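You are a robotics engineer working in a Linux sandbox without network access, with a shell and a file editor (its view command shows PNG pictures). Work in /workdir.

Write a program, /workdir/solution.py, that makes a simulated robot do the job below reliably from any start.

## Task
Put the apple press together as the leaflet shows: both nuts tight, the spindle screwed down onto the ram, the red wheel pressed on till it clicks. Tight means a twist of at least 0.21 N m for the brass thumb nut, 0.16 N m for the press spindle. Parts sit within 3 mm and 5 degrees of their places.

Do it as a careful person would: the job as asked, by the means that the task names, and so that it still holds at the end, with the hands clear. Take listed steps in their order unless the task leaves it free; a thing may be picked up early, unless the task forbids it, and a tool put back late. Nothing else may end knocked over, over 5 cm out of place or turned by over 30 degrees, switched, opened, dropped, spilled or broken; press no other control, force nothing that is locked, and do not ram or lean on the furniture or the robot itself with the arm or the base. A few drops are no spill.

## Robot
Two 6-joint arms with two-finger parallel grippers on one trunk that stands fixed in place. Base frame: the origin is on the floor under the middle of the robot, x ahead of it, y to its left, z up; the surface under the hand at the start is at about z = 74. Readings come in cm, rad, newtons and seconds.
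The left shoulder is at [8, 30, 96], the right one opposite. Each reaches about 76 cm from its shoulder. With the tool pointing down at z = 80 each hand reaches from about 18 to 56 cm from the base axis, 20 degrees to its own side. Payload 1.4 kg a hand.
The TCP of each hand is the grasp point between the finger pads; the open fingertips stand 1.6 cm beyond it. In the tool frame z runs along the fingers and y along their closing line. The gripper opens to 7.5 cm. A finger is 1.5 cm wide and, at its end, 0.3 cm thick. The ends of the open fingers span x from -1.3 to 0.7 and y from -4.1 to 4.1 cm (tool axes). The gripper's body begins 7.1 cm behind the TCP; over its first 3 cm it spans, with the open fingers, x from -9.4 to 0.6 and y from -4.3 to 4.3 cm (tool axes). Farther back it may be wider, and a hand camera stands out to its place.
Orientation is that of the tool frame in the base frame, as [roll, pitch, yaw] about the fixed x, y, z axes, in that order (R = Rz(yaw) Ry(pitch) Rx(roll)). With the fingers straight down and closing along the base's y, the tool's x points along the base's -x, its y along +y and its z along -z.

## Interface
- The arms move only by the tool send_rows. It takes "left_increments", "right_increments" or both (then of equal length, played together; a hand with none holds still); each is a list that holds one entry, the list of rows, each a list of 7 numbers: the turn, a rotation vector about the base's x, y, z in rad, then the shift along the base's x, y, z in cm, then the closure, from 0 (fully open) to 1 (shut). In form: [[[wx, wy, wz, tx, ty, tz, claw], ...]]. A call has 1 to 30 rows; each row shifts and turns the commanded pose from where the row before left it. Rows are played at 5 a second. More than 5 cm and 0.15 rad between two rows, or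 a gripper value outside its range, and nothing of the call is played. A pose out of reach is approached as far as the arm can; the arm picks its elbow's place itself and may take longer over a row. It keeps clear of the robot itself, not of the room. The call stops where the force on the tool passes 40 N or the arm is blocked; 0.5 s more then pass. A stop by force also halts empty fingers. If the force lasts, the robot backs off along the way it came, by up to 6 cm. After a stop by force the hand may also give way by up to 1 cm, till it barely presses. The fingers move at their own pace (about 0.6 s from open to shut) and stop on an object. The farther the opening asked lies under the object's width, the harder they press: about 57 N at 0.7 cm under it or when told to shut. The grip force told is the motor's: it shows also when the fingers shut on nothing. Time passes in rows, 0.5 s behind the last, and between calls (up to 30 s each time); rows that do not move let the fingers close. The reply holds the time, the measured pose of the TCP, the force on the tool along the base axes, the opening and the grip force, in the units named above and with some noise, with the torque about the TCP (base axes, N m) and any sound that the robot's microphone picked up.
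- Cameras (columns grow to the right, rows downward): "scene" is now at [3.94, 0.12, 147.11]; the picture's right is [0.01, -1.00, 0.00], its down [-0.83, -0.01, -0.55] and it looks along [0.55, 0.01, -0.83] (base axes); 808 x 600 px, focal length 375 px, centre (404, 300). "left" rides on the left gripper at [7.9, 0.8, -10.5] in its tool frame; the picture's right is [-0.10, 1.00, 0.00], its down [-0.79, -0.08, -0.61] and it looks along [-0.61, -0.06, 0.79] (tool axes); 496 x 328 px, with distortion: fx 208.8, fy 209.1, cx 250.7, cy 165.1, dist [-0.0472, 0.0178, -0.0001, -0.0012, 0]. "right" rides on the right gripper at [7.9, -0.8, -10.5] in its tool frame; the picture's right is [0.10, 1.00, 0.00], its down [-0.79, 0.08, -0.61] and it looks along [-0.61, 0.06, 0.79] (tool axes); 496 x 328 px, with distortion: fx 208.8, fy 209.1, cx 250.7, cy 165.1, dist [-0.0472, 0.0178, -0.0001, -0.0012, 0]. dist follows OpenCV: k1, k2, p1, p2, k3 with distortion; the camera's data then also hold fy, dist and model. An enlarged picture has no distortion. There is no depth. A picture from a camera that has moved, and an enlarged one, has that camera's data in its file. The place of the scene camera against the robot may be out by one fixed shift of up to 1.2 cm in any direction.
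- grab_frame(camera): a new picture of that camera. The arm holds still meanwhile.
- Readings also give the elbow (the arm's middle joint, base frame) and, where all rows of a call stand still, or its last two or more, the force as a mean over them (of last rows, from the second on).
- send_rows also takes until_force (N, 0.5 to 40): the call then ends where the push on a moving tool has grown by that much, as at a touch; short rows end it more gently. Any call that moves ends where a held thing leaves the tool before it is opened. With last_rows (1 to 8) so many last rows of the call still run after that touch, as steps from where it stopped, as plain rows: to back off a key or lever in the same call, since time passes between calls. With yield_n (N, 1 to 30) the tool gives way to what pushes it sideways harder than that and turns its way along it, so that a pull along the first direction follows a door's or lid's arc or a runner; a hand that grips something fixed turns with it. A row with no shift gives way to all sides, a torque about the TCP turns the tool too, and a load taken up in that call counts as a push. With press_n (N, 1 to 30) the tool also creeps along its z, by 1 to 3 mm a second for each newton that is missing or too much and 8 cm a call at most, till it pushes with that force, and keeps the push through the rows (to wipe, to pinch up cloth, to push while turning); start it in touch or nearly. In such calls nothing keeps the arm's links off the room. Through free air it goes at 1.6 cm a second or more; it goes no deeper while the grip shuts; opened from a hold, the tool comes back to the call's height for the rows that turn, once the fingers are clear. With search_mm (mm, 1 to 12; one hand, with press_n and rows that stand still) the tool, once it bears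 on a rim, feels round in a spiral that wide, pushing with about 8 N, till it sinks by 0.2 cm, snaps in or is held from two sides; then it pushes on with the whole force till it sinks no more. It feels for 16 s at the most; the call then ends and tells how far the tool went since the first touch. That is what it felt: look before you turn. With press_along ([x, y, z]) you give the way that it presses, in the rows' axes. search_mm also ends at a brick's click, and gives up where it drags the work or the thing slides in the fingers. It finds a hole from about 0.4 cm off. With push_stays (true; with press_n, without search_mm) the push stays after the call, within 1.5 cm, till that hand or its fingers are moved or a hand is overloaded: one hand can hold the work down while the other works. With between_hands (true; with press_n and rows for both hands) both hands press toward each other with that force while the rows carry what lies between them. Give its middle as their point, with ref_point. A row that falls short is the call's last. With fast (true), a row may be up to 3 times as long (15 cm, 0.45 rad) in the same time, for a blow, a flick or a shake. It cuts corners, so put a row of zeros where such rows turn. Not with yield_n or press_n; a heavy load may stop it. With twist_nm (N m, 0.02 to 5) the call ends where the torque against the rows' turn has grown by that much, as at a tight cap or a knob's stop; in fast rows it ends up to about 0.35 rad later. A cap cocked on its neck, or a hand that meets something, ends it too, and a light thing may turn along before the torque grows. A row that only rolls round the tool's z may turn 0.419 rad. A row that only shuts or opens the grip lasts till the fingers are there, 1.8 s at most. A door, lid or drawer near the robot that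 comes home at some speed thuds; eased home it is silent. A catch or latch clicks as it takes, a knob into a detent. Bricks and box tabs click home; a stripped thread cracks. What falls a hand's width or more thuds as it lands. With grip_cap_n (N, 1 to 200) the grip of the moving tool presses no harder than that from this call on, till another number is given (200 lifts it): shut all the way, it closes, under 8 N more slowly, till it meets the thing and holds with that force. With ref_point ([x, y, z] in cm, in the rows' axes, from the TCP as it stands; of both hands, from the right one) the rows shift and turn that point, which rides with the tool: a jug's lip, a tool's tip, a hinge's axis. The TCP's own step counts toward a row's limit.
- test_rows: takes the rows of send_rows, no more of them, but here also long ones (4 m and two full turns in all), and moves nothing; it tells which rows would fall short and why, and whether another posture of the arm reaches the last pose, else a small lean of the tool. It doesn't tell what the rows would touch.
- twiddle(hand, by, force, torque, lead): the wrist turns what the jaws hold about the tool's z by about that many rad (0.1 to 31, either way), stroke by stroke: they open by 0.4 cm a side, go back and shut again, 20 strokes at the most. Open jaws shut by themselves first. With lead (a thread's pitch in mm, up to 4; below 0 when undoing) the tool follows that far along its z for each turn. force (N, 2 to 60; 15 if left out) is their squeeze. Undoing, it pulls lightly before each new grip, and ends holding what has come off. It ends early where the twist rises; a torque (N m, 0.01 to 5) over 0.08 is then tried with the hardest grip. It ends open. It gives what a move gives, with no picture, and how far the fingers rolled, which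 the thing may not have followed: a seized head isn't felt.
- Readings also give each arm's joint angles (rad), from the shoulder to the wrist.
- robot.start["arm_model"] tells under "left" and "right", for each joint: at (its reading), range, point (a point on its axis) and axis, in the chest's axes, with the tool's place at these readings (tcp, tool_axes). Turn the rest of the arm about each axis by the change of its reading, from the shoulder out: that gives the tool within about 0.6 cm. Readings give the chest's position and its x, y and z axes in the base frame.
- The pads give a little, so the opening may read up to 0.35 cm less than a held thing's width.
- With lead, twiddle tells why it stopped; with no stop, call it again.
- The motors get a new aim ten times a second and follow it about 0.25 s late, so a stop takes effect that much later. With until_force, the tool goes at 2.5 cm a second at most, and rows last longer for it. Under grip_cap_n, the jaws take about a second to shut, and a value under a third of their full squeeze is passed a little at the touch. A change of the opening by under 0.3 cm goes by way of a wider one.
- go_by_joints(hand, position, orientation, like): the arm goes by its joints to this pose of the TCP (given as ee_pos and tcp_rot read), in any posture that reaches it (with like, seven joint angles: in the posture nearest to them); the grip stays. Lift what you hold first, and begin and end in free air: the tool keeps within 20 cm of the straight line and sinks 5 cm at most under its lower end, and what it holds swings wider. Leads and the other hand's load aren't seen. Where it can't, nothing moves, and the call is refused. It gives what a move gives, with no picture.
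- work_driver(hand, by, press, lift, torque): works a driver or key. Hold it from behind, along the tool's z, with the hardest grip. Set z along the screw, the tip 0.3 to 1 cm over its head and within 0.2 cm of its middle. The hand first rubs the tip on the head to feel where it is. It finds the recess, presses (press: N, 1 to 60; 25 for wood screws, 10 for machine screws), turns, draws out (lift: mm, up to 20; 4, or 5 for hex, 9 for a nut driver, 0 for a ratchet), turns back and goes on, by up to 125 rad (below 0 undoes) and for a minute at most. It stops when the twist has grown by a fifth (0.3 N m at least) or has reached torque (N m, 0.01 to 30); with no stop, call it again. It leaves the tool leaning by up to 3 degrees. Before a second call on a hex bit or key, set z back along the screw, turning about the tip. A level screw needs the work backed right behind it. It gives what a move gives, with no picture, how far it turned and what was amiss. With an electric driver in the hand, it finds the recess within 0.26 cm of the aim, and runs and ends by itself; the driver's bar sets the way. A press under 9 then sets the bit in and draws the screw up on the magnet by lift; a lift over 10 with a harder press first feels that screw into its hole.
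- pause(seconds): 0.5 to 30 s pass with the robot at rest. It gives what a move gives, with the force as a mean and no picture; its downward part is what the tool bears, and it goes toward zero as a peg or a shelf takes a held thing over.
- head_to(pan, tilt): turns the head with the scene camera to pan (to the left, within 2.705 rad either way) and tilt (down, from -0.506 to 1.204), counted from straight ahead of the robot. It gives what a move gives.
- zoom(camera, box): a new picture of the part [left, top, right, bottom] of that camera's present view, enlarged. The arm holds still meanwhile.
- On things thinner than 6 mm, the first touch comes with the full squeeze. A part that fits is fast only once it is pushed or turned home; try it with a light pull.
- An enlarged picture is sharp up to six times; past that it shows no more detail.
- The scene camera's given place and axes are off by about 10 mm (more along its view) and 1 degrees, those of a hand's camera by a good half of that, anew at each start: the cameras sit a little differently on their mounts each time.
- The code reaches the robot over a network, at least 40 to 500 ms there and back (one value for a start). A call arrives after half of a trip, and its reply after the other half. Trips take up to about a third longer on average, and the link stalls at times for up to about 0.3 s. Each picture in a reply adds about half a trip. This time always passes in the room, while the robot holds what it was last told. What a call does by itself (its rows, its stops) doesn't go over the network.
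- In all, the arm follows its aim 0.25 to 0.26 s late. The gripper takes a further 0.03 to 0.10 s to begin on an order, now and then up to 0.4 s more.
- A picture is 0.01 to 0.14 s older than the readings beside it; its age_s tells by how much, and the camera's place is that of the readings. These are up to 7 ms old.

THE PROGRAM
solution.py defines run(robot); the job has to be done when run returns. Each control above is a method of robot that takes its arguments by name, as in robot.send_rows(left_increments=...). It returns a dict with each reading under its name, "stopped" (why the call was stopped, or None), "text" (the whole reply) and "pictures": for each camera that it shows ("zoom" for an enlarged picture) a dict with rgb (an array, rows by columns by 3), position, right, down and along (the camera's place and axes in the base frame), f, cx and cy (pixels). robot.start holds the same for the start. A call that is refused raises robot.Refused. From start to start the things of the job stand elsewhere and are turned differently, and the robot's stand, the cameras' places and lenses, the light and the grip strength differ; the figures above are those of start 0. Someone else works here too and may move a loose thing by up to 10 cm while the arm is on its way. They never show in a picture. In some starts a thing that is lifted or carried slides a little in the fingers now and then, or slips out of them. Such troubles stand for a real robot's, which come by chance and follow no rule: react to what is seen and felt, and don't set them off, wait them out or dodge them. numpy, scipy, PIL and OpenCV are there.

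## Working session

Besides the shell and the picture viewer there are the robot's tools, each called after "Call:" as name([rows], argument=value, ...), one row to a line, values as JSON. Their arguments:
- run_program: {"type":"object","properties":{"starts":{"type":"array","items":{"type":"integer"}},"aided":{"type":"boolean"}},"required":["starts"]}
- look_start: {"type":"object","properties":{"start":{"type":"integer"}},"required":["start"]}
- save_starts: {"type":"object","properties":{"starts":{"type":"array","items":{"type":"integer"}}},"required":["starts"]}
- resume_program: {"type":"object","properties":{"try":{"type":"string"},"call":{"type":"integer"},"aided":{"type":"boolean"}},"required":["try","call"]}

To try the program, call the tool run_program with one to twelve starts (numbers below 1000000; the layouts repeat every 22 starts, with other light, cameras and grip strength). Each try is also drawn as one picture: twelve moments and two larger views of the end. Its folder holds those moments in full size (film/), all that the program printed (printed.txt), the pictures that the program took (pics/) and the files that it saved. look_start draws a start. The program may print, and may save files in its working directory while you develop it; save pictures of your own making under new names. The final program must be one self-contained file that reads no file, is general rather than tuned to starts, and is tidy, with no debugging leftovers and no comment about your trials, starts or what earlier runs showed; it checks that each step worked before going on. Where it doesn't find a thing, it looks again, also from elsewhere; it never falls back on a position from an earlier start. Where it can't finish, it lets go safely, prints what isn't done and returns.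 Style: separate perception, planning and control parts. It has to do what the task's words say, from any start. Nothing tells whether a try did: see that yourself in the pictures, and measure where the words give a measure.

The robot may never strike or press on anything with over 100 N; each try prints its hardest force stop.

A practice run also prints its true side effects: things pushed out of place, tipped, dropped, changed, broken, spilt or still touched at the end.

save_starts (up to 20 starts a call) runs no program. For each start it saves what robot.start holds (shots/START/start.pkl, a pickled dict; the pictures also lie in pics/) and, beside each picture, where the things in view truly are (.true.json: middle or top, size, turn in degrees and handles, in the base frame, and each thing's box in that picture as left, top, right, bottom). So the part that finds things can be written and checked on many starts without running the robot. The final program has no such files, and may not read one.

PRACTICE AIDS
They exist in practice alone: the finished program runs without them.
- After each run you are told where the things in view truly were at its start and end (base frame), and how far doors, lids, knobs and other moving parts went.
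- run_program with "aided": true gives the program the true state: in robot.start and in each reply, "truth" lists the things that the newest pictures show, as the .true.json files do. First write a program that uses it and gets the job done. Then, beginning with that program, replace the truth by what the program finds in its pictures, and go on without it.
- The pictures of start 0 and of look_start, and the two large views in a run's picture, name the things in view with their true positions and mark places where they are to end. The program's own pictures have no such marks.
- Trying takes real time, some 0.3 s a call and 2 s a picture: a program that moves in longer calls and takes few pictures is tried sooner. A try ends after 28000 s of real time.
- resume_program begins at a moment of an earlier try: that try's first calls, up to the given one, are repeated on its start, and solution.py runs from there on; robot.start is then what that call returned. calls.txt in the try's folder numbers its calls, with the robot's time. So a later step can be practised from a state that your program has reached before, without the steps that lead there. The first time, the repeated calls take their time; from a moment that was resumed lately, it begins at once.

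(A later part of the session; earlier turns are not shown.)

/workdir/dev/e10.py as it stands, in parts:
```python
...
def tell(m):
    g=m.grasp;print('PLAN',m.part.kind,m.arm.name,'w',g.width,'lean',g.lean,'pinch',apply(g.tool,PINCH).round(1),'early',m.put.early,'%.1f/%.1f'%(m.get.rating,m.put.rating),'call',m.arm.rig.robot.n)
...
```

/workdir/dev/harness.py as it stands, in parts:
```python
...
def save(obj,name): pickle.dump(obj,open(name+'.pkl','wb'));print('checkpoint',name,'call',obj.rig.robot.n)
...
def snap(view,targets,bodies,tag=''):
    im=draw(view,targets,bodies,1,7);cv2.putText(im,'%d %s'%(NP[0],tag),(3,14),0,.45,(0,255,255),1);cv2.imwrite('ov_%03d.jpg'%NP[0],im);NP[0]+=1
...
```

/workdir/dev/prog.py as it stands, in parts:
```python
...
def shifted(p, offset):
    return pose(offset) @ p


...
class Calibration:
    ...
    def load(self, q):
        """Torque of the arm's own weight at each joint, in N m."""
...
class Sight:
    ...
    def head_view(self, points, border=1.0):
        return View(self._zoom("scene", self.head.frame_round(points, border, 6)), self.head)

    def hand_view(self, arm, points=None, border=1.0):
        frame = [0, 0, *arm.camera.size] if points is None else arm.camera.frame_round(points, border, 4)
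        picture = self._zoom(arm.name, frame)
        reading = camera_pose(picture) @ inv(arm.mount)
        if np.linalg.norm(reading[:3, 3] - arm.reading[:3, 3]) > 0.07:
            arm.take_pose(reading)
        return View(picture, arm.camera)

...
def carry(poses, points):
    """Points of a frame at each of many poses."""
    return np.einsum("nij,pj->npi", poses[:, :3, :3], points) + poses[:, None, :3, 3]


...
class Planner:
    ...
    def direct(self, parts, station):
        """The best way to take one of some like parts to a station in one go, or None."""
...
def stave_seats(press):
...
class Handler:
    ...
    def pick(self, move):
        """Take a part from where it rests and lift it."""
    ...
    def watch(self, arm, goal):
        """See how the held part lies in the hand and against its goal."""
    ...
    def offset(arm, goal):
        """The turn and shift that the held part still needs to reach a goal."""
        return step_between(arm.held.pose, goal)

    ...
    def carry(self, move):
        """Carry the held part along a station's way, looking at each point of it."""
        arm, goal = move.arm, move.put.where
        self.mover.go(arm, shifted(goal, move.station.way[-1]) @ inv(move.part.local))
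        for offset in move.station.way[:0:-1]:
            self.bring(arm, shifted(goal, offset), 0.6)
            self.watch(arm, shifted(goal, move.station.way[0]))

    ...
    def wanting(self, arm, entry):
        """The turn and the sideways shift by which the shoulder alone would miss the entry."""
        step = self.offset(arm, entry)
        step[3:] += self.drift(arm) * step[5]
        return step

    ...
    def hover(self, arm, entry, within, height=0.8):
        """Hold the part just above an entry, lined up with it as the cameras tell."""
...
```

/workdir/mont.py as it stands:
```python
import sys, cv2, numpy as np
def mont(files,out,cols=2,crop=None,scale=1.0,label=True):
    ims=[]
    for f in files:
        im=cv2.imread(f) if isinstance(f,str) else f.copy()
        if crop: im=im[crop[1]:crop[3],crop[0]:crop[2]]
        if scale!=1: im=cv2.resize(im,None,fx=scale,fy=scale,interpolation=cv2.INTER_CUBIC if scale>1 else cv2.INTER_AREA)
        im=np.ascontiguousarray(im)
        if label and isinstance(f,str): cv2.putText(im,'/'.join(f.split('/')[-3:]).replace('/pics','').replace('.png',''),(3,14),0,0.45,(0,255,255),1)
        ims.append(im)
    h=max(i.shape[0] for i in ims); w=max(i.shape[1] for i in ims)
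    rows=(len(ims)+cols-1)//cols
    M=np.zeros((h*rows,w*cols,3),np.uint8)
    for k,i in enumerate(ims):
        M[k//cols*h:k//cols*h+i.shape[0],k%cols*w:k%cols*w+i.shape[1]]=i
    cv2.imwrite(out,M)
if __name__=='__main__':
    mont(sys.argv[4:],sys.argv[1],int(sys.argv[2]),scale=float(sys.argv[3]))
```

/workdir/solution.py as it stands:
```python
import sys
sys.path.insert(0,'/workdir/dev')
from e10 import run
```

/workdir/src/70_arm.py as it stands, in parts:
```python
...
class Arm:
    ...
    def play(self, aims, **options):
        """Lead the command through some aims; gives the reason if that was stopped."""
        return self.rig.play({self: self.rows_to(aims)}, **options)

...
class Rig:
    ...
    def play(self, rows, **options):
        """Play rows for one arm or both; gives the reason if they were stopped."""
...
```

```bash
cd /workdir && cat src/84_seats.py src/85_moves.py src/87_handling.py; cat dev/harness.py dev/e6.py dev/e10.py; cat build.py ov.py
```

```text
# =============================================================================
# Planning: where each part belongs
# =============================================================================

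class Seat(Station):
    """A part's place in the press, which it enters at some depth above, within some tolerance sideways."""

    def __init__(self, kind, where, depth, within, way=None, room=0.8, early=((0.0, 0.0),)):
        super().__init__(where, [(depth + 0.8) * Z] + (way or [(depth + 2.5) * Z]), room, early)
        self.kind, self.depth, self.within = kind, depth, within
        self.part = None


def stave_seats(press):
    seats = []
    for number in range(12):
        where = press.pose @ upright(0, 0, 0, number * 30 * DEG) @ pose((POCKET_RADIUS, 0, POCKET_FLOOR))
        way = [1.2 * where[:3, 0] + height * Z for height in (3.4, 11.5)]
        seats.append(Seat("stave", where, RING_TOP - POCKET_FLOOR, 0.07, way, 0.4, ((0, 0), (0.7, 0.15), (1.2, 0.4), (1.5, 0.8))))
    return seats


def other_seats(press):
    def at(height, y=0.0, yaw=0.0):
        return press.pose @ upright(0, y, height, yaw)

    stave_top = POCKET_FLOOR + STAVE_LENGTH
    ram_top = RING_TOP + RAM_HEIGHT
    return [Seat("black hoop", at(RING_TOP), stave_top - RING_TOP, 0.07, early=((0, 0), (0.7, 0.2), (1.5, 0.5), (2.5, 1.0))),
            Seat("flanged hoop", at(stave_top - 1.4), 1.4, 0.07),
            Seat("ram", at(RING_TOP), stave_top + 0.2 - RING_TOP, 0.1, early=((0, 0), (0.6, 0.4))),
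            Seat("beam", at(POST_TOP, yaw=90 * DEG), STUD_TOP - POST_TOP, 0.06, early=((0, 0), (0.6, 0.3), (1.2, 0.7))),
            *[Seat("nut", at(POST_TOP + BEAM_HEIGHT, side * POST_Y), STUD_TOP - POST_TOP - BEAM_HEIGHT, 0.06) for side in (-1, 1)],
            Seat("spindle", at(ram_top), POST_TOP + BUSH_TOP - ram_top, 0.08),
            Seat("wheel", at(ram_top + HEX_TOP), PIN_TOP - HEX_TOP, 0.06)]


# =============================================================================
# Control: moves through free air, and getting to know the arms
# =============================================================================

def tool_rotation(azimuth, lean, roll=0.0):
    """The tool pointing down, leaning outward along an azimuth."""
    return rot(Z * azimuth) @ rot(Y * (np.pi - lean)) @ rot(Z * roll)


class Mover:
    """Moves the arms along clear routes."""

    def __init__(self, sight):
        self.sight, self.rig, self.world = sight, sight.rig, sight.world

    @staticmethod
    def parking(arm):
        return np.array([arm.side * 1.3, 0, 1.3, 1.2, 0, 0])

    def space(self, arm, width=0.0):
        load = None if arm.held is None else part_outline(arm.held.kind).moved(arm.held.local)
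        return Space(arm, self.world.obstacles(), max(width, arm.width), load, self.rig.other(arm))

    def clear_the_view(self):
        """Raise both hands from where they start and swing them to the sides."""
        rows = {arm: arm.rows_to([arm.chain.inverse(shifted(arm.command, 9 * Z))[0], self.parking(arm)]) for arm in self.rig.arms}
        stopped = self.rig.play(rows)
        if stopped:
            raise Setback(f"the arms were stopped: {stopped}")

    def park(self, arm):
        if np.abs(arm.q - self.parking(arm)).max() > 0.1:
            self._travel(arm, self.parking(arm))

    def go(self, arm, target, width=None):
        """Go to a tool pose or to joint angles with the other arm out of the way; on the way, open to a width."""
        self.park(self.rig.other(arm))
        if np.ndim(target) == 2:
            target, margin = arm.calibration.inverse(target)
            if margin < -0.02:
                raise Setback(f"out of reach for the {arm.name} arm")
        self._travel(arm, target, width)

    def _travel(self, arm, goal, width=None):
        path = self.space(arm).route(arm.q, goal)
        if path is None:
            raise Setback(f"no clear way for the {arm.name} arm")
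        stopped = arm.travel(path, width)
        if stopped:
            raise Setback(f"the {arm.name} arm was stopped: {stopped}")

    def viewpoints(self, arm, point, distances, count):
        """Joint angles from which the hand camera looks at a point, as different from each other as may be."""
        bearing = np.arctan2(*(point - arm.chain.origin)[1::-1])
        tools = []
        for turn, lean, roll, distance in itertools.product((0, -25, 25, -50, 50), (20, 0, 35, 50), (0, -30, 30), distances):
            rotation = tool_rotation(bearing + turn * DEG, lean * DEG, roll * DEG) @ arm.camera.local[:3, :3]
            if rotation[2, 2] < -0.3:
                tools.append(pose(point - distance * rotation[:, 2], rotation) @ inv(arm.camera.local))
        qs, margins = arm.calibration.inverse(np.array(tools))
        qs = qs[margins > 0.12]
        qs = qs[self.space(arm).gaps(qs) > 2.9] if len(qs) else qs
        chosen = list(qs[:1])
        while 0 < len(chosen) < min(count, len(qs)):
            chosen.append(qs[np.linalg.norm(qs[:, None] - np.array(chosen), axis=-1).min(1).argmax()])
        return chosen

    def calibrate(self, arm):
        """Measure how the camera sits on the hand, then learn the arm's errors from views of the press."""
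        self._measure_mount(arm)
        press = self.world.one("press")
        good = 0
        for q in self.viewpoints(arm, press.position + 7 * Z, (30, 26, 36), 7):
            self.go(arm, q)
            landmarks = [part for part in self.world.parts if part.kind in ("press", "rack")]
            good += self.sight.fix(arm, [self.sight.hand_view(arm, corners_of(press), 2)], landmarks).good
            if good == 4:
                return
        if good < 2:
            raise Setback(f"the {arm.name} hand's camera does not find the press")

    def _measure_mount(self, arm):
        spots = [pose((x, arm.side * y, TABLE_TOP + z), tool_rotation(0, -12 * DEG))
                 for z in (13, 18) for x, y in ((30, 52), (36, 55), (34, 45), (38, 38))]
        qs, margins = arm.calibration.inverse(np.array(spots))
        for number, q in enumerate(qs[(margins > 0.05) & (self.space(arm).gaps(qs) > 2.9)]):
            self.go(arm, q, FULL_WIDTH)
            if number == 0:
                view = self.sight.hand_view(arm)
                arm.camera.balance(view, view.on_plane(view.size * grid((0.1, 0.9), (0.25, 0.6), 0.05)[:, :2], TABLE_TOP))
            if self.sight.fit_mount(arm):
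                arm.set_width(3.0)
                self.sight.fit_mount(arm)
                return
        raise Setback(f"the {arm.name} hand's camera does not find its fingers")


# =============================================================================
# Control: picking up, lining up and letting go
# =============================================================================

def spread_about(body, point, turn, shift):
    """Covariance of a body that may turn about a point of its parent's frame, and shift."""
    lever = np.eye(6)
    lever[3:, :3] = np.cross(np.eye(3), body.local[:3, 3] - point).T
    return lever @ spread(turn, shift) @ lever.T


class Handler:
    """Handles single parts, watching with the hand camera and the head camera."""

    def __init__(self, mover):
        self.mover, self.sight, self.rig, self.world = mover, mover.sight, mover.rig, mover.world

    def look(self, arm, part, also=(), border=2.0):
        """Fit the hand and a part to both cameras' views of that part and of some more points."""
        points = np.vstack([corners_of(part), *also])
        views = [self.sight.hand_view(arm, points, border), self.sight.head_view(points, border)]
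        landmarks = [other for other in self.world.obstacles(part) if other.kind != "leaflet"
                     and np.linalg.norm(other.position[:2] - part.position[:2]) < 22]
        return self.sight.fix(arm, views, landmarks, [part]).good

    def check(self, arm, stopped=None):
        if arm.held is not None and arm.width < arm.hold_width - 0.25:
            raise Setback(f"the {arm.held.kind} slipped out of the fingers")
        if stopped:
            raise Setback(f"the {arm.name} arm was stopped: {stopped}")

    def reach(self, arm, target, within=0.15, shift=1.0):
        """Bring the fingertips to their place along a straight line, by the readings alone."""
        for _ in range(4):
            wanting = arm.error(target, PINCH)
            if np.linalg.norm(wanting[3:]) < within and np.linalg.norm(wanting[:3]) < 1.2 * DEG:
                break
            self.check(arm, arm.slide_to(target, shift))

    # -- picking up and letting go --------------------------------------------

    def pick(self, move):
        """Take a part from where it rests and lift it."""
        arm, part, grasp, way = move.arm, move.part, move.grasp, move.source.way
        part.local = move.get.where
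        self.mover.go(arm, shifted(part.pose @ grasp.tool, way[-1]), grasp.width + move.source.room)
        arm.anchor()
        for offset in way[::-1]:
            self.reach(arm, shifted(part.pose @ grasp.tool, offset), 0.8, 2.0)
            part.cov = resting_spread(part, 0.1, 1.5) if part.kind == "stave" else resting_spread(part, 0.4, 3)
            if not self.look(arm, part):
                raise Setback(f"the {part.kind} is not where it was")
        self.reach(arm, shifted(part.pose @ grasp.tool, way[0]), 0.3)
        self.reach(arm, part.pose @ grasp.tool, 0.17, 0.7)
        in_hand = inv(arm.pose) @ part.pose
        arm.set_width(0)
        if abs(arm.width + 0.1 - grasp.width) > 0.3:
            raise Setback(f"the fingers did not close on the {part.kind}")
        self._take(arm, part, grasp, in_hand)
        self.check(arm, arm.slide(way[0], 0.7))

    @staticmethod
    def _take(arm, part, grasp, in_hand):
        """The pads centre the part between them and align it; the rest of its pose stays as it was."""
        off = step_between(pose(PINCH), in_hand @ grasp.tool @ pose(PINCH)) * (0, 1, 0, 1, 0, 1)
        part.parent, part.local = arm.hand, stepped(pose(PINCH), off) @ pose(-PINCH) @ inv(grasp.tool)
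        part.cov = spread_about(part, PINCH, (1, 2.5, 1), (0.2, 0.06, 0.2))
        arm.held, arm.grasp, arm.borne, arm.hold_width = part, grasp, 1.0, arm.width

    def release(self, arm, rise):
        """Let go, opening as far as there is room, and rise clear."""
        part = arm.held
        part.attach(None)
        arm.held = None
        arm.relax()
        way_up = arm.angles_for(np.array([shifted(arm.pose, Z * height) for height in (0, rise / 2)]))
        rooms = [room for room in (2.4, 1.6, 1.1, 0.7)
                 if Space(arm, self.world.obstacles(part), arm.grasp.width + room).gaps(way_up, 1).min() > 0.2]
        arm.set_width(arm.grasp.width + max(rooms, default=0.45))
        self.check(arm, arm.slide(rise * Z, 0.8))

    # -- lining up and fitting ------------------------------------------------

    def watch(self, arm, goal):
        """See how the held part lies in the hand and against its goal."""
        part = arm.held
        self.check(arm)
        for cov in (part.cov + spread_about(part, PINCH, (0.3, 0.7, 0.3), 0.04), spread_about(part, PINCH, (2, 8, 2), (0.5, 0.1, 0.5))):
            part.cov = cov
            if self.look(arm, part, [goal[:3, 3]]):
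                return
        raise Setback(f"the {part.kind} is not seen in the hand")

    @staticmethod
    def offset(arm, goal):
        """The turn and shift that the held part still needs to reach a goal."""
        return step_between(arm.held.pose, goal)

    def bring(self, arm, where, within=0.3, shift=1.0):
        self.reach(arm, where @ inv(arm.held.local), within, shift)

    def carry(self, move):
        """Carry the held part along a station's way, looking at each point of it."""
        arm, goal = move.arm, move.put.where
        self.mover.go(arm, shifted(goal, move.station.way[-1]) @ inv(move.part.local))
        for offset in move.station.way[:0:-1]:
            self.bring(arm, shifted(goal, offset), 0.6)
            self.watch(arm, shifted(goal, move.station.way[0]))

    @staticmethod
    def drift(arm):
        """How the held part moves for each cm that the shoulder alone lowers it."""
        motion = arm.slopes(arm.q, arm.held.local[:3, 3])[3:, 1]
        return motion / -motion[2]

    def wanting(self, arm, entry):
        """The turn and the sideways shift by which the shoulder alone would miss the entry."""
        step = self.offset(arm, entry)
        step[3:] += self.drift(arm) * step[5]
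        return step

    def line_up(self, arm, entry, within, tries=5):
        """With the wrist alone, bring the held part where the shoulder would lower it onto the entry.

        Gives the number of corrections made.
        """
        weights = np.array([1 / (3 * DEG), 1 / (3 * DEG), 1 / (0.3 * DEG), 50, 50, 0])
        trim = np.zeros(6)
        for attempt in range(tries):
            wanting = self.wanting(arm, entry)
            if np.linalg.norm(wanting[3:5]) < within and abs(wanting[2]) < 0.6 * DEG:
                return attempt
            slopes = arm.slopes(arm.q, arm.held.local[:3, 3])[:, 3:]
            slopes[3:] += np.outer(self.drift(arm), slopes[5])
            goal = arm.read + np.append(np.zeros(3), np.linalg.lstsq(slopes * weights[:, None], wanting * weights, rcond=None)[0])
            self.check(arm, arm.shake_to(goal + arm.resting(goal) + trim))
            trim[3:] += (goal - arm.read)[3:] / (attempt + 1.5)
        return tries

    def hover(self, arm, entry, within, height=0.8):
        """Hold the part just above an entry, lined up with it as the cameras tell."""
        for _ in range(3):
            self.bring(arm, shifted(entry, -height * self.drift(arm)), 0.3)
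            self.watch(arm, entry)
            wanting = self.wanting(arm, entry)
            if np.linalg.norm(wanting[3:5]) < 0.4 and np.linalg.norm(wanting[:3]) < 2 * DEG and self.offset(arm, entry)[5] < -0.3:
                break
        if self.line_up(arm, entry, within):
            self.watch(arm, entry)
            self.line_up(arm, entry, within)

    def dip(self, arm, depth):
        """Lower the held part by the shoulder alone."""
        shoulder = np.eye(6)[1]
        change = shoulder * depth / -arm.slopes(arm.q, arm.held.local[:3, 3])[5, 1]
        aim = arm.read + arm.resting(arm.q) + shoulder * arm.FRICTION
        self.check(arm, arm.play([aim + change * share for share in np.linspace(0, 1, int(depth / 0.3) + 2)]))

    def enter(self, arm, entry, within):
        """Get the held part started in its seat, trying again where it lands on the rim."""
        for _ in range(7):
            self.hover(arm, entry, within)
            print('   before dip',self.wanting(arm,entry)[3:5],self.offset(arm,entry)[:3]/DEG,'h %.2f'%-self.offset(arm,entry)[5])
            self.dip(arm, 1.6 - self.offset(arm, entry)[5])
            print('   after dip',self.offset(arm,entry)[3:],self.offset(arm,entry)[:3]/DEG)
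            if self.offset(arm, entry)[5] > 0.45:
                return
        raise Setback(f"the {arm.held.kind} does not go into its place")

    def lower(self, arm, where):
        """Lower a part that has entered its seat."""
        for beyond in (0.3, 1.2, 2.4):
            self.check(arm, arm.slide_to(shifted(where, -beyond * Z) @ inv(arm.held.local), 0.5))
            print('   lowered',self.offset(arm,where)[3:],self.offset(arm,where)[:3]/DEG)
            if self.offset(arm, where)[5] > -0.25:
                return
import sys,pickle,os,time,importlib
sys.path.insert(0,'/workdir/dev');sys.path.insert(0,'/workdir')
import prog
from prog import *
from mont import mont
np.set_printoptions(precision=2,suppress=True,linewidth=170)
class Counted:
    def __init__(s,robot,n=0): s.r=robot;s.n=n;s.start=robot.start;s.Refused=robot.Refused;s.last=robot.start
    def __getattr__(s,k):
        if k.startswith('__') or k in('r','n'): raise AttributeError(k)
        f=getattr(s.r,k)
        def g(**kw):
            s.n+=1;r=f(**kw);s.last=r;return r
        return g
    def __reduce__(s): return (int,(s.n,))
def save(obj,name): pickle.dump(obj,open(name+'.pkl','wb'));print('checkpoint',name,'call',obj.rig.robot.n)
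def load(path,robot):
    o=pickle.load(open(path,'rb'));o.rig.robot=Counted(robot,o.rig.robot);return o
def draw(view,targets,bodies,scale=1,spacing=4):
    im=(255*np.clip(view.image[...,::-1],0,1)**.7).astype('uint8')
    im=cv2.resize(im,None,fx=scale,fy=scale,interpolation=cv2.INTER_CUBIC)
    if not targets: return im
    e=Edges(view,targets,bodies,spacing)
    if len(e.pixels)==0: return im
    o,w=e.search(view,4,2); ok=((np.abs(o)<1.5)&(w>.12)).any(1)
    for p,k in zip(e.pixels,ok):
        q=(p+.5)*scale-.5
        cv2.circle(im,(int(round(q[0]*16)),int(round(q[1]*16))),8,(0,255,0) if k else (255,0,255),-1,cv2.LINE_AA,4)
    return im
NP=[0]
def snap(view,targets,bodies,tag=''):
    im=draw(view,targets,bodies,1,7);cv2.putText(im,'%d %s'%(NP[0],tag),(3,14),0,.45,(0,255,255),1);cv2.imwrite('ov_%03d.jpg'%NP[0],im);NP[0]+=1
def tool(p,az,tilt,roll=0): return pose(p,rot(Z*az*DEG)@rot(Y*(np.pi-tilt*DEG))@rot(Z*roll*DEG))
def truth_world():
    cl,D,_,locs=pickle.load(open('/workdir/dev/cam1.pkl','rb'))
    w=World();kinds=['stave']*12+['black hoop','flanged hoop','ram','beam','rack','press','nut','nut','wheel','block','spindle']
    w.parts=[Part(k,l,cov=spread(1,.15)) for k,l in zip(kinds,locs)]
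    w.screens=[Body('leaflet',[box(ROOM,(18,40),(-20,20),(0,27))],w.one('press').pose)]
    return w,cl
def sstep(a,b):
    s=step_between(a,b);return 'turn %s shift %s'%((s[:3]/DEG).round(1),s[3:].round(2))

import builtins
_log=[None]
def _print(*a,**k):
    if os.getcwd().startswith('/workdir/runs'):
        with open('log.txt','a') as f: builtins.print(*a,file=f)
    else: builtins.print(*a,**k)
print=_print;prog.print=_print
from harness import *
class J: pass
_fix=Sight.fix
def fix(self,arm,views,landmarks,loose=(),**k):
    T=arm.pose;old=[b.local for b in loose];t=time.time()
    f=_fix(self,arm,views,landmarks,loose,**k)
    print(' fix',NP[0],arm.name[0],'ok' if f.good else 'BAD',' '.join('%s %.2f/%d'%(b.name,f.support[b],f.seen[b]) for b in list(landmarks)[:1]+list(loose)),'| hand',sstep(T,arm.pose),'|',*[sstep(o,b.local) for o,b in zip(old,loose)],'%.1fs'%(time.time()-t))
    for v in views: snap(v,list(landmarks)+list(loose),self.bodies(),'' if f.good else 'BAD')
    return f
Sight.fix=fix
def setup(robot):
    j=J();j.rig=Rig(Counted(robot));j.world=World();j.sight=Sight(j.rig,j.world);j.survey=Survey(j.sight);j.mover=Mover(j.sight);j.planner=Planner(j.rig,j.world)
    j.mover.clear_the_view();j.survey.first();print('missing',j.survey.missing());j.survey.clues=None
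    for arm in j.rig.arms[::-1]:
        j.mover.calibrate(arm);print(arm.name,'gain',arm.camera.gain,sstep(arm.mount,arm.camera.local),'off',arm.calibration.state[:6]/DEG,'bias',arm.bias/DEG)
    return j
def run(robot):
    j=setup(robot);save(j,'setup')
from e6 import *
def tell(m):
    g=m.grasp;print('PLAN',m.part.kind,m.arm.name,'w',g.width,'lean',g.lean,'pinch',apply(g.tool,PINCH).round(1),'early',m.put.early,'%.1f/%.1f'%(m.get.rating,m.put.rating),'call',m.arm.rig.robot.n)
def fit(j,m):
    H=j.handler;arm,seat,goal,part=m.arm,m.station,m.put.where,m.part
    H.pick(m);H.carry(m);H.enter(arm,shifted(goal,seat.depth*Z),seat.within)
    H.lower(arm,shifted(goal,m.put.early*Z));H.release(arm,5 if part.kind=='stave' else 4)
    part.local=goal;part.cov=spread((1.5,1.5,1),(.08,.08,.6));ok=H.look(arm,part);print('RESULT',ok,sstep(goal,part.pose));part.fitted=True
def run(robot):
    j=load('/workdir/runs/020_start0/setup.pkl',robot);j.handler=Handler(j.mover);W=j.world
    for a in j.rig.arms: a.hand.solids=palm_solids(a.side)
    seats=stave_seats(W.one('press'));order=j.planner.stave_order(seats,W.all('stave'));print([seats.index(s) for s in order])
    for seat in order:
        m=j.planner.direct([s for s in W.all('stave') if not s.fitted],seat);tell(m);fit(j,m);save(j,'st%d'%order.index(seat))
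import glob,sys
s=''.join(open(f).read() for f in sorted(glob.glob('/workdir/src/*.py')))
open('/workdir/dev/prog.py','w').write(s)
if len(sys.argv)>1: open('/workdir/solution.py','w').write(s)
import sys,glob,cv2
from mont import mont
d=sorted(glob.glob('/workdir/runs/%03d_*'%int(sys.argv[1])))[0] if sys.argv[1]!='last' else sorted(glob.glob('/workdir/runs/*'))[-1]
fs=sorted(glob.glob(d+'/ov_*.jpg'))
if len(sys.argv)>2:
    ids=[]
    for a in sys.argv[2:]:
        if ':' in a: lo,hi=a.split(':');ids+=list(range(len(fs)))[int(lo or 0):int(hi) if hi else None]
        else: ids.append(int(a))
    fs=[fs[i] for i in ids]
ims=[cv2.imread(f) for f in fs];ims=[cv2.resize(i,(437,324),interpolation=cv2.INTER_AREA) if i.shape[0]>400 and len(ims)>4 else i for i in ims]
mont(ims,'/workdir/v/a.png',3 if len(ims)>4 else 2)
```

```bash
cd /workdir && grep -v "^ fix" runs/028_start0/log.txt; ls runs/028_start0 | head -30; ls runs/028_start0/film
```

```text
[0, 11, 1, 2, 10, 9, 8, 7, 6, 3, 4, 5]
PLAN stave left w 2.4 lean -50 pinch [0.  0.  8.9] early 0 -0.2/-0.0 call 38
   before dip [-0.06  0.02] [ 0.34 -0.43 -0.28] h 0.65
   after dip [-0.16  0.08  0.39] [-0.04 -0.95 -0.35]
   before dip [-0.05 -0.02] [-0.06 -0.34 -0.07] h 0.62
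   after dip [-0.14  0.01  1.04] [-0.63 -1.11 -0.19]
   lowered [-0.15 -0.02  0.03] [-0.04 -0.09 -0.13]
RESULT True turn [-0.1  0.8  0.2] shift [ 0.06  0.01 -0.15]
checkpoint st0 call 84
PLAN stave left w 2.4 lean -50 pinch [0.  0.  9.8] early 1.2 -0.1/-0.8 call 84
   before dip [-0.   -0.03] [-0.   -0.24  0.04] h 0.34
   after dip [-0.04  0.02  0.93] [-0.4  -0.99  0.03]
   lowered [-0.14 -0.06  0.59] [ 0.02  0.07 -0.19]
RESULT True turn [-0.   0.2 -1.2] shift [ 0.03 -0.03 -0.14]
checkpoint st1 call 112
PLAN stave right w 2.4 lean -60 pinch [0.  0.  9.8] early 1.2 -0.3/-0.7 call 112
   before dip [0.04 0.01] [-0.51  0.4   0.1 ] h 0.45
   after dip [-0.14 -0.1   0.88] [-0.26  0.04  0.02]
   lowered [-0.1  -0.12  0.11] [-0.19  0.14 -0.07]
RESULT True turn [-0.1  0.1  1.5] shift [ 0.02 -0.02 -0.08]
checkpoint st2 call 153
PLAN stave left w 1.0 lean -30 pinch [ 0.  -0.6  8.2] early 0 -0.2/-1.4 call 153
   before dip [-0.01 -0.01] [ 0.06 -0.18  0.02] h 0.87
   after dip [ 0.03 -0.07  0.18] [-0.71 -1.47  0.  ]
   before dip [-0.04 -0.  ] [0.02 0.22 0.01] h 1.35
   after dip [-0.09 -0.02  1.08] [-1.05 -1.78  0.  ]
   lowered [-0.14  0.    0.06] [ 0.07  0.3  -0.08]
RESULT True turn [0.2 0.1 0.5] shift [ 0.01  0.05 -0.13]
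checkpoint st3 call 200
PLAN stave left w 2.4 lean -50 pinch [0.  0.  9.8] early 1.2 -0.2/-0.8 call 200
   before dip [0.04 0.02] [ 0.29 -0.53  0.  ] h 0.52
   after dip [-0.04  0.08  0.27] [ 0.02 -0.98  0.05]
   before dip [ 0.07 -0.01] [ 0.18 -0.51  0.31] h 0.53
   after dip [0.01 0.05 0.31] [-0.11 -1.09  0.51]
   before dip [-0.02  0.05] [-0.04  0.05  0.17] h 0.81
   after dip [0.04 0.09 0.26] [-0.52 -0.84  0.22]
   before dip [0.01 0.06] [ 0.08 -0.57  0.5 ] h 0.31
   after dip [0.   0.09 0.25] [-0.08 -0.97  0.51]
   before dip [0.04 0.02] [-0.01 -0.57  0.09] h 0.47
   after dip [-0.    0.09  0.29] [-0.21 -1.14  0.13]
   before dip [ 0.05 -0.03] [-0.06 -0.85 -0.17] h 0.34
   after dip [-0.04  0.05  0.26] [-0.2  -1.18 -0.13]
   before dip [0.   0.05] [ 0.   -0.69 -0.1 ] h 0.60
   after dip [-0.04  0.02  0.16] [-0.37 -1.22 -0.21]
calls.txt
film
film.png
log.txt
ov_000.jpg
ov_001.jpg
ov_002.jpg
ov_003.jpg
ov_004.jpg
ov_005.jpg
ov_006.jpg
ov_007.jpg
ov_008.jpg
ov_009.jpg
ov_010.jpg
ov_011.jpg
ov_012.jpg
ov_013.jpg
ov_014.jpg
ov_015.jpg
ov_016.jpg
ov_017.jpg
ov_018.jpg
ov_019.jpg
ov_020.jpg
ov_021.jpg
ov_022.jpg
ov_023.jpg
ov_024.jpg
ov_025.jpg
00_90s.png
01_122s.png
02_138s.png
03_166s.png
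04_199s.png
05_224s.png
06_269s.png
07_300s.png
08_355s.png
09_421s.png
10_466s.png
11_529s.png
```

View /workdir/start0/pics/000_scene.png

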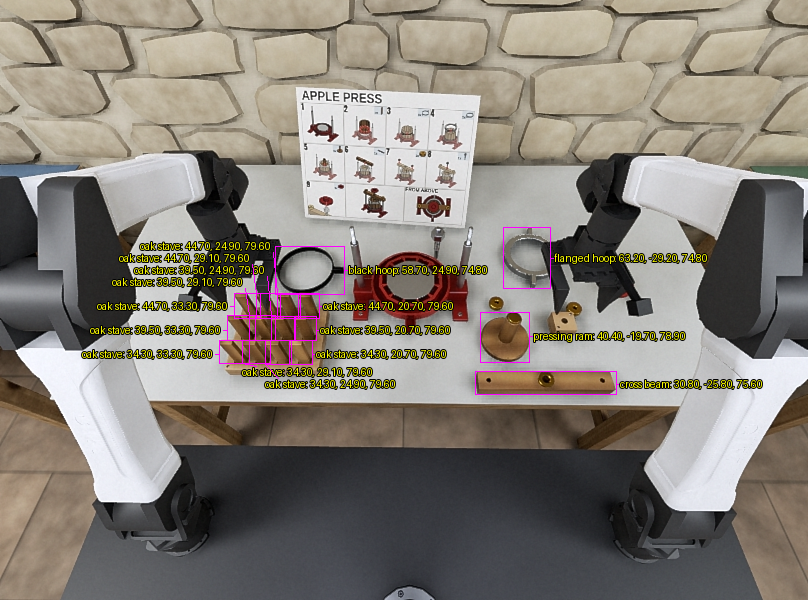

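```bash
cd /workdir && ls runs/028_start0/ov_* | wc -l; tail -30 runs/028_start0/log.txt | cut -c1-220; python3 ov.py 28 -4:
```

```text
86
 fix 54 l ok rack 1.00/185 stave 0.97/213 | hand turn [-0.1  0.1 -0.2] shift [-0.08 -0.02  0.04] | turn [-0.   0.  -4.5] shift [ 0.04 -0.02 -0.  ] 0.3s
 fix 56 l ok press 0.92/668 stave 0.87/215 | hand turn [ 0.1 -0.1 -0.1] shift [0.02 0.08 0.06] | turn [-0.   0.8  0.7] shift [-0.07  0.05  0.05] 0.4s
 fix 58 l ok press 0.92/1156 stave 0.92/214 | hand turn [ 0.1 -0.2  0.2] shift [-0.06  0.02 -0.01] | turn [ 0.3 -0.4  0.1] shift [ 0.01 -0.01 -0.05] 0.4s
 fix 60 l ok press 0.93/1471 stave 0.93/213 | hand turn [-0.1  0.   0.1] shift [-0.01 -0.04 -0.02] | turn [-0.  -0.7 -0.3] shift [-0.03 -0.02  0.01] 0.4s
 fix 62 l ok press 0.93/1442 stave 0.93/212 | hand turn [ 0.1 -0.1  0. ] shift [0.08 0.06 0.02] | turn [0.6 0.2 0.3] shift [ 0.02 -0.03 -0.03] 0.3s
   before dip [0.04 0.02] [ 0.29 -0.53  0.  ] h 0.52
   after dip [-0.04  0.08  0.27] [ 0.02 -0.98  0.05]
 fix 64 l ok press 0.94/1431 stave 0.94/214 | hand turn [0.1 0.  0.1] shift [-0.03  0.01 -0.1 ] | turn [ 0.4 -0.   0.2] shift [ 0.   -0.02 -0.02] 0.4s
   before dip [ 0.07 -0.01] [ 0.18 -0.51  0.31] h 0.53
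   after dip [0.01 0.05 0.31] [-0.11 -1.09  0.51]
 fix 66 l ok press 0.92/1373 stave 0.94/213 | hand turn [ 0.1 -0.   0.1] shift [ 0.    0.03 -0.01] | turn [ 0.4 -0.   0.3] shift [ 0.03 -0.01  0.  ] 0.4s
 fix 68 l ok press 0.93/1376 stave 0.88/202 | hand turn [-0.  -0.   0.1] shift [-0.05 -0.06  0.08] | turn [-0.4 -0.  -0.3] shift [-0.    0.   -0.02] 0.3s
   before dip [-0.02  0.05] [-0.04  0.05  0.17] h 0.81
   after dip [0.04 0.09 0.26] [-0.52 -0.84  0.22]
 fix 70 l ok press 0.93/1452 stave 0.93/211 | hand turn [-0.  -0.   0.1] shift [ 0.01  0.02 -0.05] | turn [0.4 0.1 0.2] shift [ 0.01 -0.01 -0.02] 0.3s
 fix 72 l ok press 0.94/1469 stave 0.94/214 | hand turn [-0.  0. -0.] shift [ 0.   -0.02  0.06] | turn [ 0.3 -0.1  0.1] shift [-0.   -0.01  0.02] 0.3s
   before dip [0.01 0.06] [ 0.08 -0.57  0.5 ] h 0.31
   after dip [0.   0.09 0.25] [-0.08 -0.97  0.51]
 fix 74 l ok press 0.94/1444 stave 0.93/211 | hand turn [ 0.1 -0.   0. ] shift [ 0.02  0.04 -0.1 ] | turn [0.2 0.1 0.2] shift [ 0.   -0.01  0.02] 0.3s
 fix 76 l ok press 0.94/1461 stave 0.93/212 | hand turn [-0.1  0.   0. ] shift [-0.06 -0.05  0.06] | turn [ 0.1 -0.   0.2] shift [ 0.01  0.   -0.01] 0.3s
   before dip [0.04 0.02] [-0.01 -0.57  0.09] h 0.47
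   after dip [-0.    0.09  0.29] [-0.21 -1.14  0.13]
 fix 78 l ok press 0.94/1460 stave 0.90/206 | hand turn [-0.   0.   0.1] shift [ 0.    0.03 -0.01] | turn [0.3 0.1 0.2] shift [ 0.01 -0.01 -0.01] 0.3s
 fix 80 l ok press 0.93/1457 stave 0.92/210 | hand turn [ 0.  -0.1  0. ] shift [-0.01 -0.02  0.04] | turn [ 0.2 -0.   0.1] shift [ 0.   -0.01  0.  ] 0.3s
   before dip [ 0.05 -0.03] [-0.06 -0.85 -0.17] h 0.34
   after dip [-0.04  0.05  0.26] [-0.2  -1.18 -0.13]
 fix 82 l ok press 0.93/1381 stave 0.91/205 | hand turn [0. 0. 0.] shift [-0.01  0.03 -0.03] | turn [0.3 0.2 0.2] shift [-0.01 -0.01 -0.05] 0.5s
 fix 84 l ok press 0.93/1387 stave 0.92/208 | hand turn [-0. -0.  0.] shift [ 0.01 -0.03  0.07] | turn [ 0.   0.  -0.1] shift [-0.   -0.01 -0.01] 0.4s
   before dip [0.   0.05] [ 0.   -0.69 -0.1 ] h 0.60
   after dip [-0.04  0.02  0.16] [-0.37 -1.22 -0.21]
```

View /workdir/v/a.png

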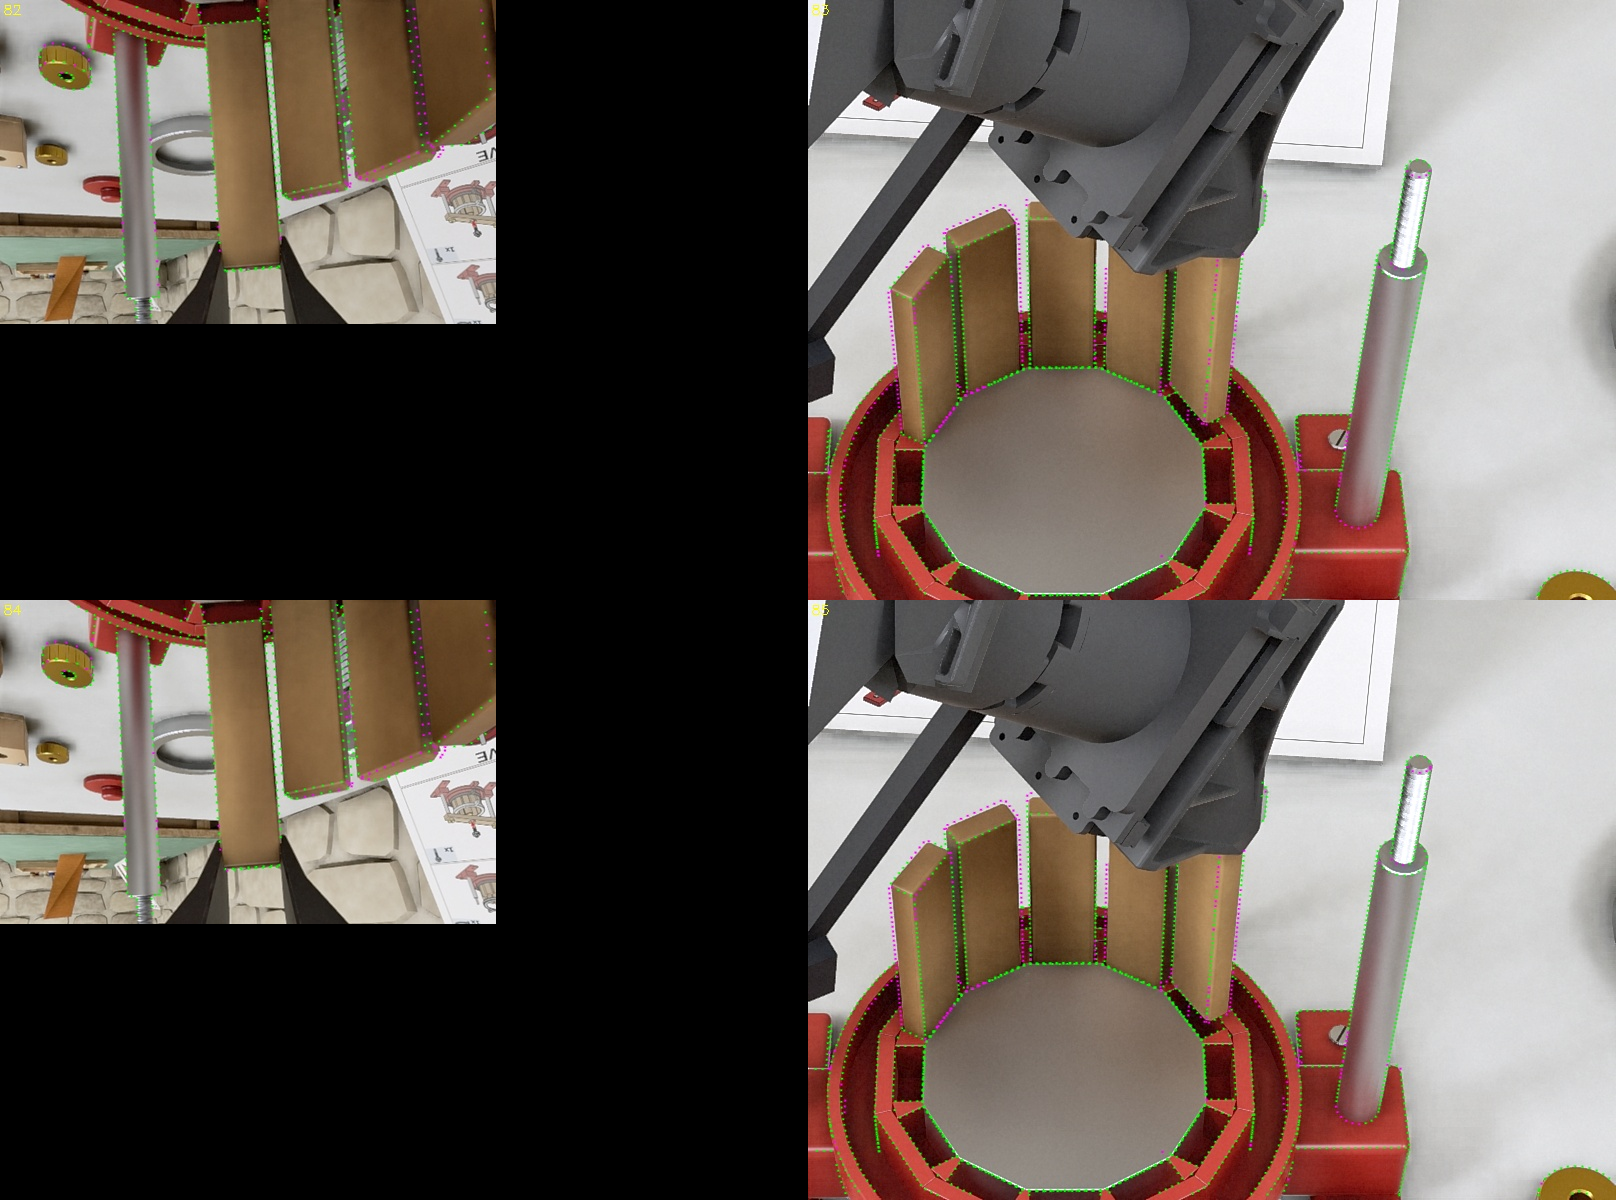

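```bash
cd /workdir && cat > dev/e11.py <<'EOF'
from e10 import *
def run(robot):
    j=load('/workdir/runs/028_start0/st3.pkl',robot);W=j.world;H=j.handler
    seats=stave_seats(W.one('press'));seat=seats[10]
    m=j.planner.direct([s for s in W.all('stave') if not s.fitted],seat);tell(m)
    arm,goal=m.arm,m.put.where;entry=shifted(goal,seat.depth*Z)
    H.pick(m);H.carry(m);j.m=m;save(j,'held')
    H.hover(arm,entry,seat.within)
    print('before',H.wanting(arm,entry)[3:5],H.offset(arm,entry)[:3]/DEG,H.offset(arm,entry)[5])
    H.dip(arm,1.6-H.offset(arm,entry)[5])
    for k in range(4):
        print('after',H.offset(arm,entry)[3:],H.offset(arm,entry)[:3]/DEG,'lead',arm.lead/DEG)
        H.watch(arm,entry)
        print('seen',H.offset(arm,entry)[3:],H.offset(arm,entry)[:3]/DEG)
        for v in (j.sight.hand_view(arm,entry[None,:3,3],2),j.sight.head_view(entry[None,:3,3],2)): snap(v,[],[],'foot')
        arm.play([arm.aim+np.eye(6)[1]*1.2*DEG])
EOF
sed -i 's/from e10 import/from e11 import/' solution.py; cat solution.py
```

```text
import sys
sys.path.insert(0,'/workdir/dev')
from e11 import run
```

Call:
resume_program(try="028_start0", call=200)

```text
start 0: the program ran to its end; ended at 445 s after 53 calls; force stops 0; side effects: press stave10 is still touched; press stave5 is still touched; picture: runs/029_start0/film.png
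truly, at the start (base frame, cm): oak stave middle [34.3, 33.3, 79.6], turned -90.0 degrees; oak stave middle [34.3, 29.1, 79.6], turned -90.0 degrees; oak stave middle [34.3, 24.9, 79.6], turned -90.0 degrees; oak stave middle [34.3, 20.7, 79.6], turned -90.0 degrees; oak stave middle [39.5, 33.3, 79.6], turned -90.0 degrees; oak stave middle [39.5, 29.1, 79.6], turned -90.0 degrees; oak stave middle [39.5, 24.9, 79.6], turned -90.0 degrees; oak stave middle [39.5, 20.7, 79.6], turned -90.0 degrees; oak stave middle [44.7, 33.3, 79.6], turned -90.0 degrees; oak stave middle [44.7, 29.1, 79.6], turned -90.0 degrees; oak stave middle [44.7, 24.9, 79.6], turned -90.0 degrees; oak stave middle [44.7, 20.7, 79.6], turned -90.0 degrees; black hoop middle [58.7, 24.9, 74.8], turned 89.0 degrees; flanged hoop middle [63.2, -29.2, 74.8], turned 173.0 degrees; pressing ram middle [40.4, -19.7, 78.9], turned 99.0 degrees; cross beam middle [30.8, -25.8, 75.6], turned -90.0 degrees
truly, at the end (base frame, cm): oak stave middle [34.3, 33.3, 79.6], turned -90.0 degrees; oak stave middle [34.3, 29.1, 79.6], turned -90.0 degrees; oak stave middle [34.3, 24.9, 79.6], turned -90.0 degrees; oak stave middle [34.3, 20.7, 79.6], turned -90.0 degrees; oak stave middle [56.9, -2.8, 83.0], turned -120.0 degrees; oak stave middle [57.6, 0.0, 83.0], turned -90.0 degrees; oak stave middle [54.8, 4.9, 83.0], turned -32.0 degrees; oak stave middle [56.8, 2.8, 83.0], turned -60.0 degrees; oak stave middle [55.0, -5.0, 83.4], turned -149.0 degrees; oak stave middle [44.7, 24.9, 79.6], turned -90.0 degrees; oak stave middle [44.7, 20.7, 79.6], turned -90.0 degrees; black hoop middle [58.7, 24.9, 74.8], turned 89.0 degrees; flanged hoop middle [63.2, -29.2, 74.8], turned 173.0 degrees; pressing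 ram middle [40.4, -19.7, 78.9], turned 99.0 degrees; cross beam middle [30.8, -25.8, 75.6], turned -90.0 degrees; brass thumb nut middle [49.2, -19.0, 74.8], turned 92.0 degrees
```

```bash
cd /workdir && cut -c1-220 runs/029_start0/log.txt; python3 ov.py 29 -16:-12
```

```text
PLAN stave left w 2.4 lean -50 pinch [0.  0.  9.8] early 1.2 -0.2/-0.8 call 200
 fix 0 l ok rack 1.00/182 stave 0.98/214 | hand turn [-0.1  0.1 -0.1] shift [-0.07  0.03  0.05] | turn [-0.   0.  -4.5] shift [ 0.04 -0.01 -0.  ] 0.2s
 fix 2 l ok press 0.92/693 stave 0.83/208 | hand turn [ 0.  -0.  -0.1] shift [-0.02  0.03  0.05] | turn [-0.3  0.9  0.3] shift [-0.02  0.04  0.03] 0.3s
 fix 4 l ok press 0.92/1170 stave 0.97/226 | hand turn [ 0.  -0.1  0.3] shift [-0.05  0.03  0.04] | turn [0.4 0.2 0.4] shift [ 0.02  0.01 -0.07] 0.3s
checkpoint held call 216
 fix 6 l ok press 0.93/1429 stave 0.89/207 | hand turn [-0.1  0.   0.1] shift [-0.02 -0.01 -0.  ] | turn [ 0.  -0.5 -0. ] shift [-0.   -0.   -0.03] 0.3s
 fix 8 l ok press 0.93/1431 stave 0.91/211 | hand turn [ 0.  -0.   0.1] shift [0.03 0.04 0.01] | turn [ 0.5 -0.1  0.4] shift [-0.   -0.01 -0.  ] 0.3s
before [-0.01  0.05] [ 0.31 -0.13  0.06] -0.47716775342261997
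after [ 0.01 -0.    0.98] [-0.3  -1.08  0.16] lead [-0.16  1.19  0.17  0.35  0.05 -0.15]
 fix 10 l ok press 0.91/1574 stave 0.91/172 | hand turn [ 0.1 -0.2  0. ] shift [ 0.07 -0.03 -0.01] | turn [0.4 0.2 0.2] shift [ 0.05 -0.02 -0.02] 0.3s
seen [-0.01  0.03  0.94] [-0.33 -1.15  0.56]
after [-0.04  0.01  1.42] [-0.56 -1.38  0.54] lead [-0.02  1.86  0.28  0.54 -0.03 -0.  ]
 fix 14 l ok press 0.92/1610 stave 0.92/166 | hand turn [-0.  0. -0.] shift [-0.03 -0.02  0.09] | turn [0.3 0.1 0.2] shift [ 0.   -0.   -0.02] 0.3s
seen [0.01 0.02 1.32] [-0.54 -1.47  0.94]
after [0.04 0.04 1.72] [-0.69 -1.78  1.03] lead [ 0.05  2.47  0.58  0.47  0.07 -0.05]
 fix 18 l ok press 0.92/1625 stave 0.95/165 | hand turn [ 0.  -0.1  0.1] shift [0.09 0.08 0.02] | turn [0.3 0.  0.2] shift [ 0.01 -0.01 -0.02] 0.3s
seen [0.01 0.03 1.61] [-0.53 -1.87  1.43]
after [0.   0.06 1.76] [-0.64 -2.04  1.58] lead [-0.05  3.27  1.24 -0.    0.35 -0.12]
 fix 22 l ok press 0.91/1606 stave 0.94/161 | hand turn [-0.  -0.   0.1] shift [0.   0.01 0.12] | turn [0.2 0.1 0. ] shift [ 0.02 -0.01 -0.03] 0.4s
seen [0.02 0.04 1.64] [-0.64 -2.13  1.7 ]
```

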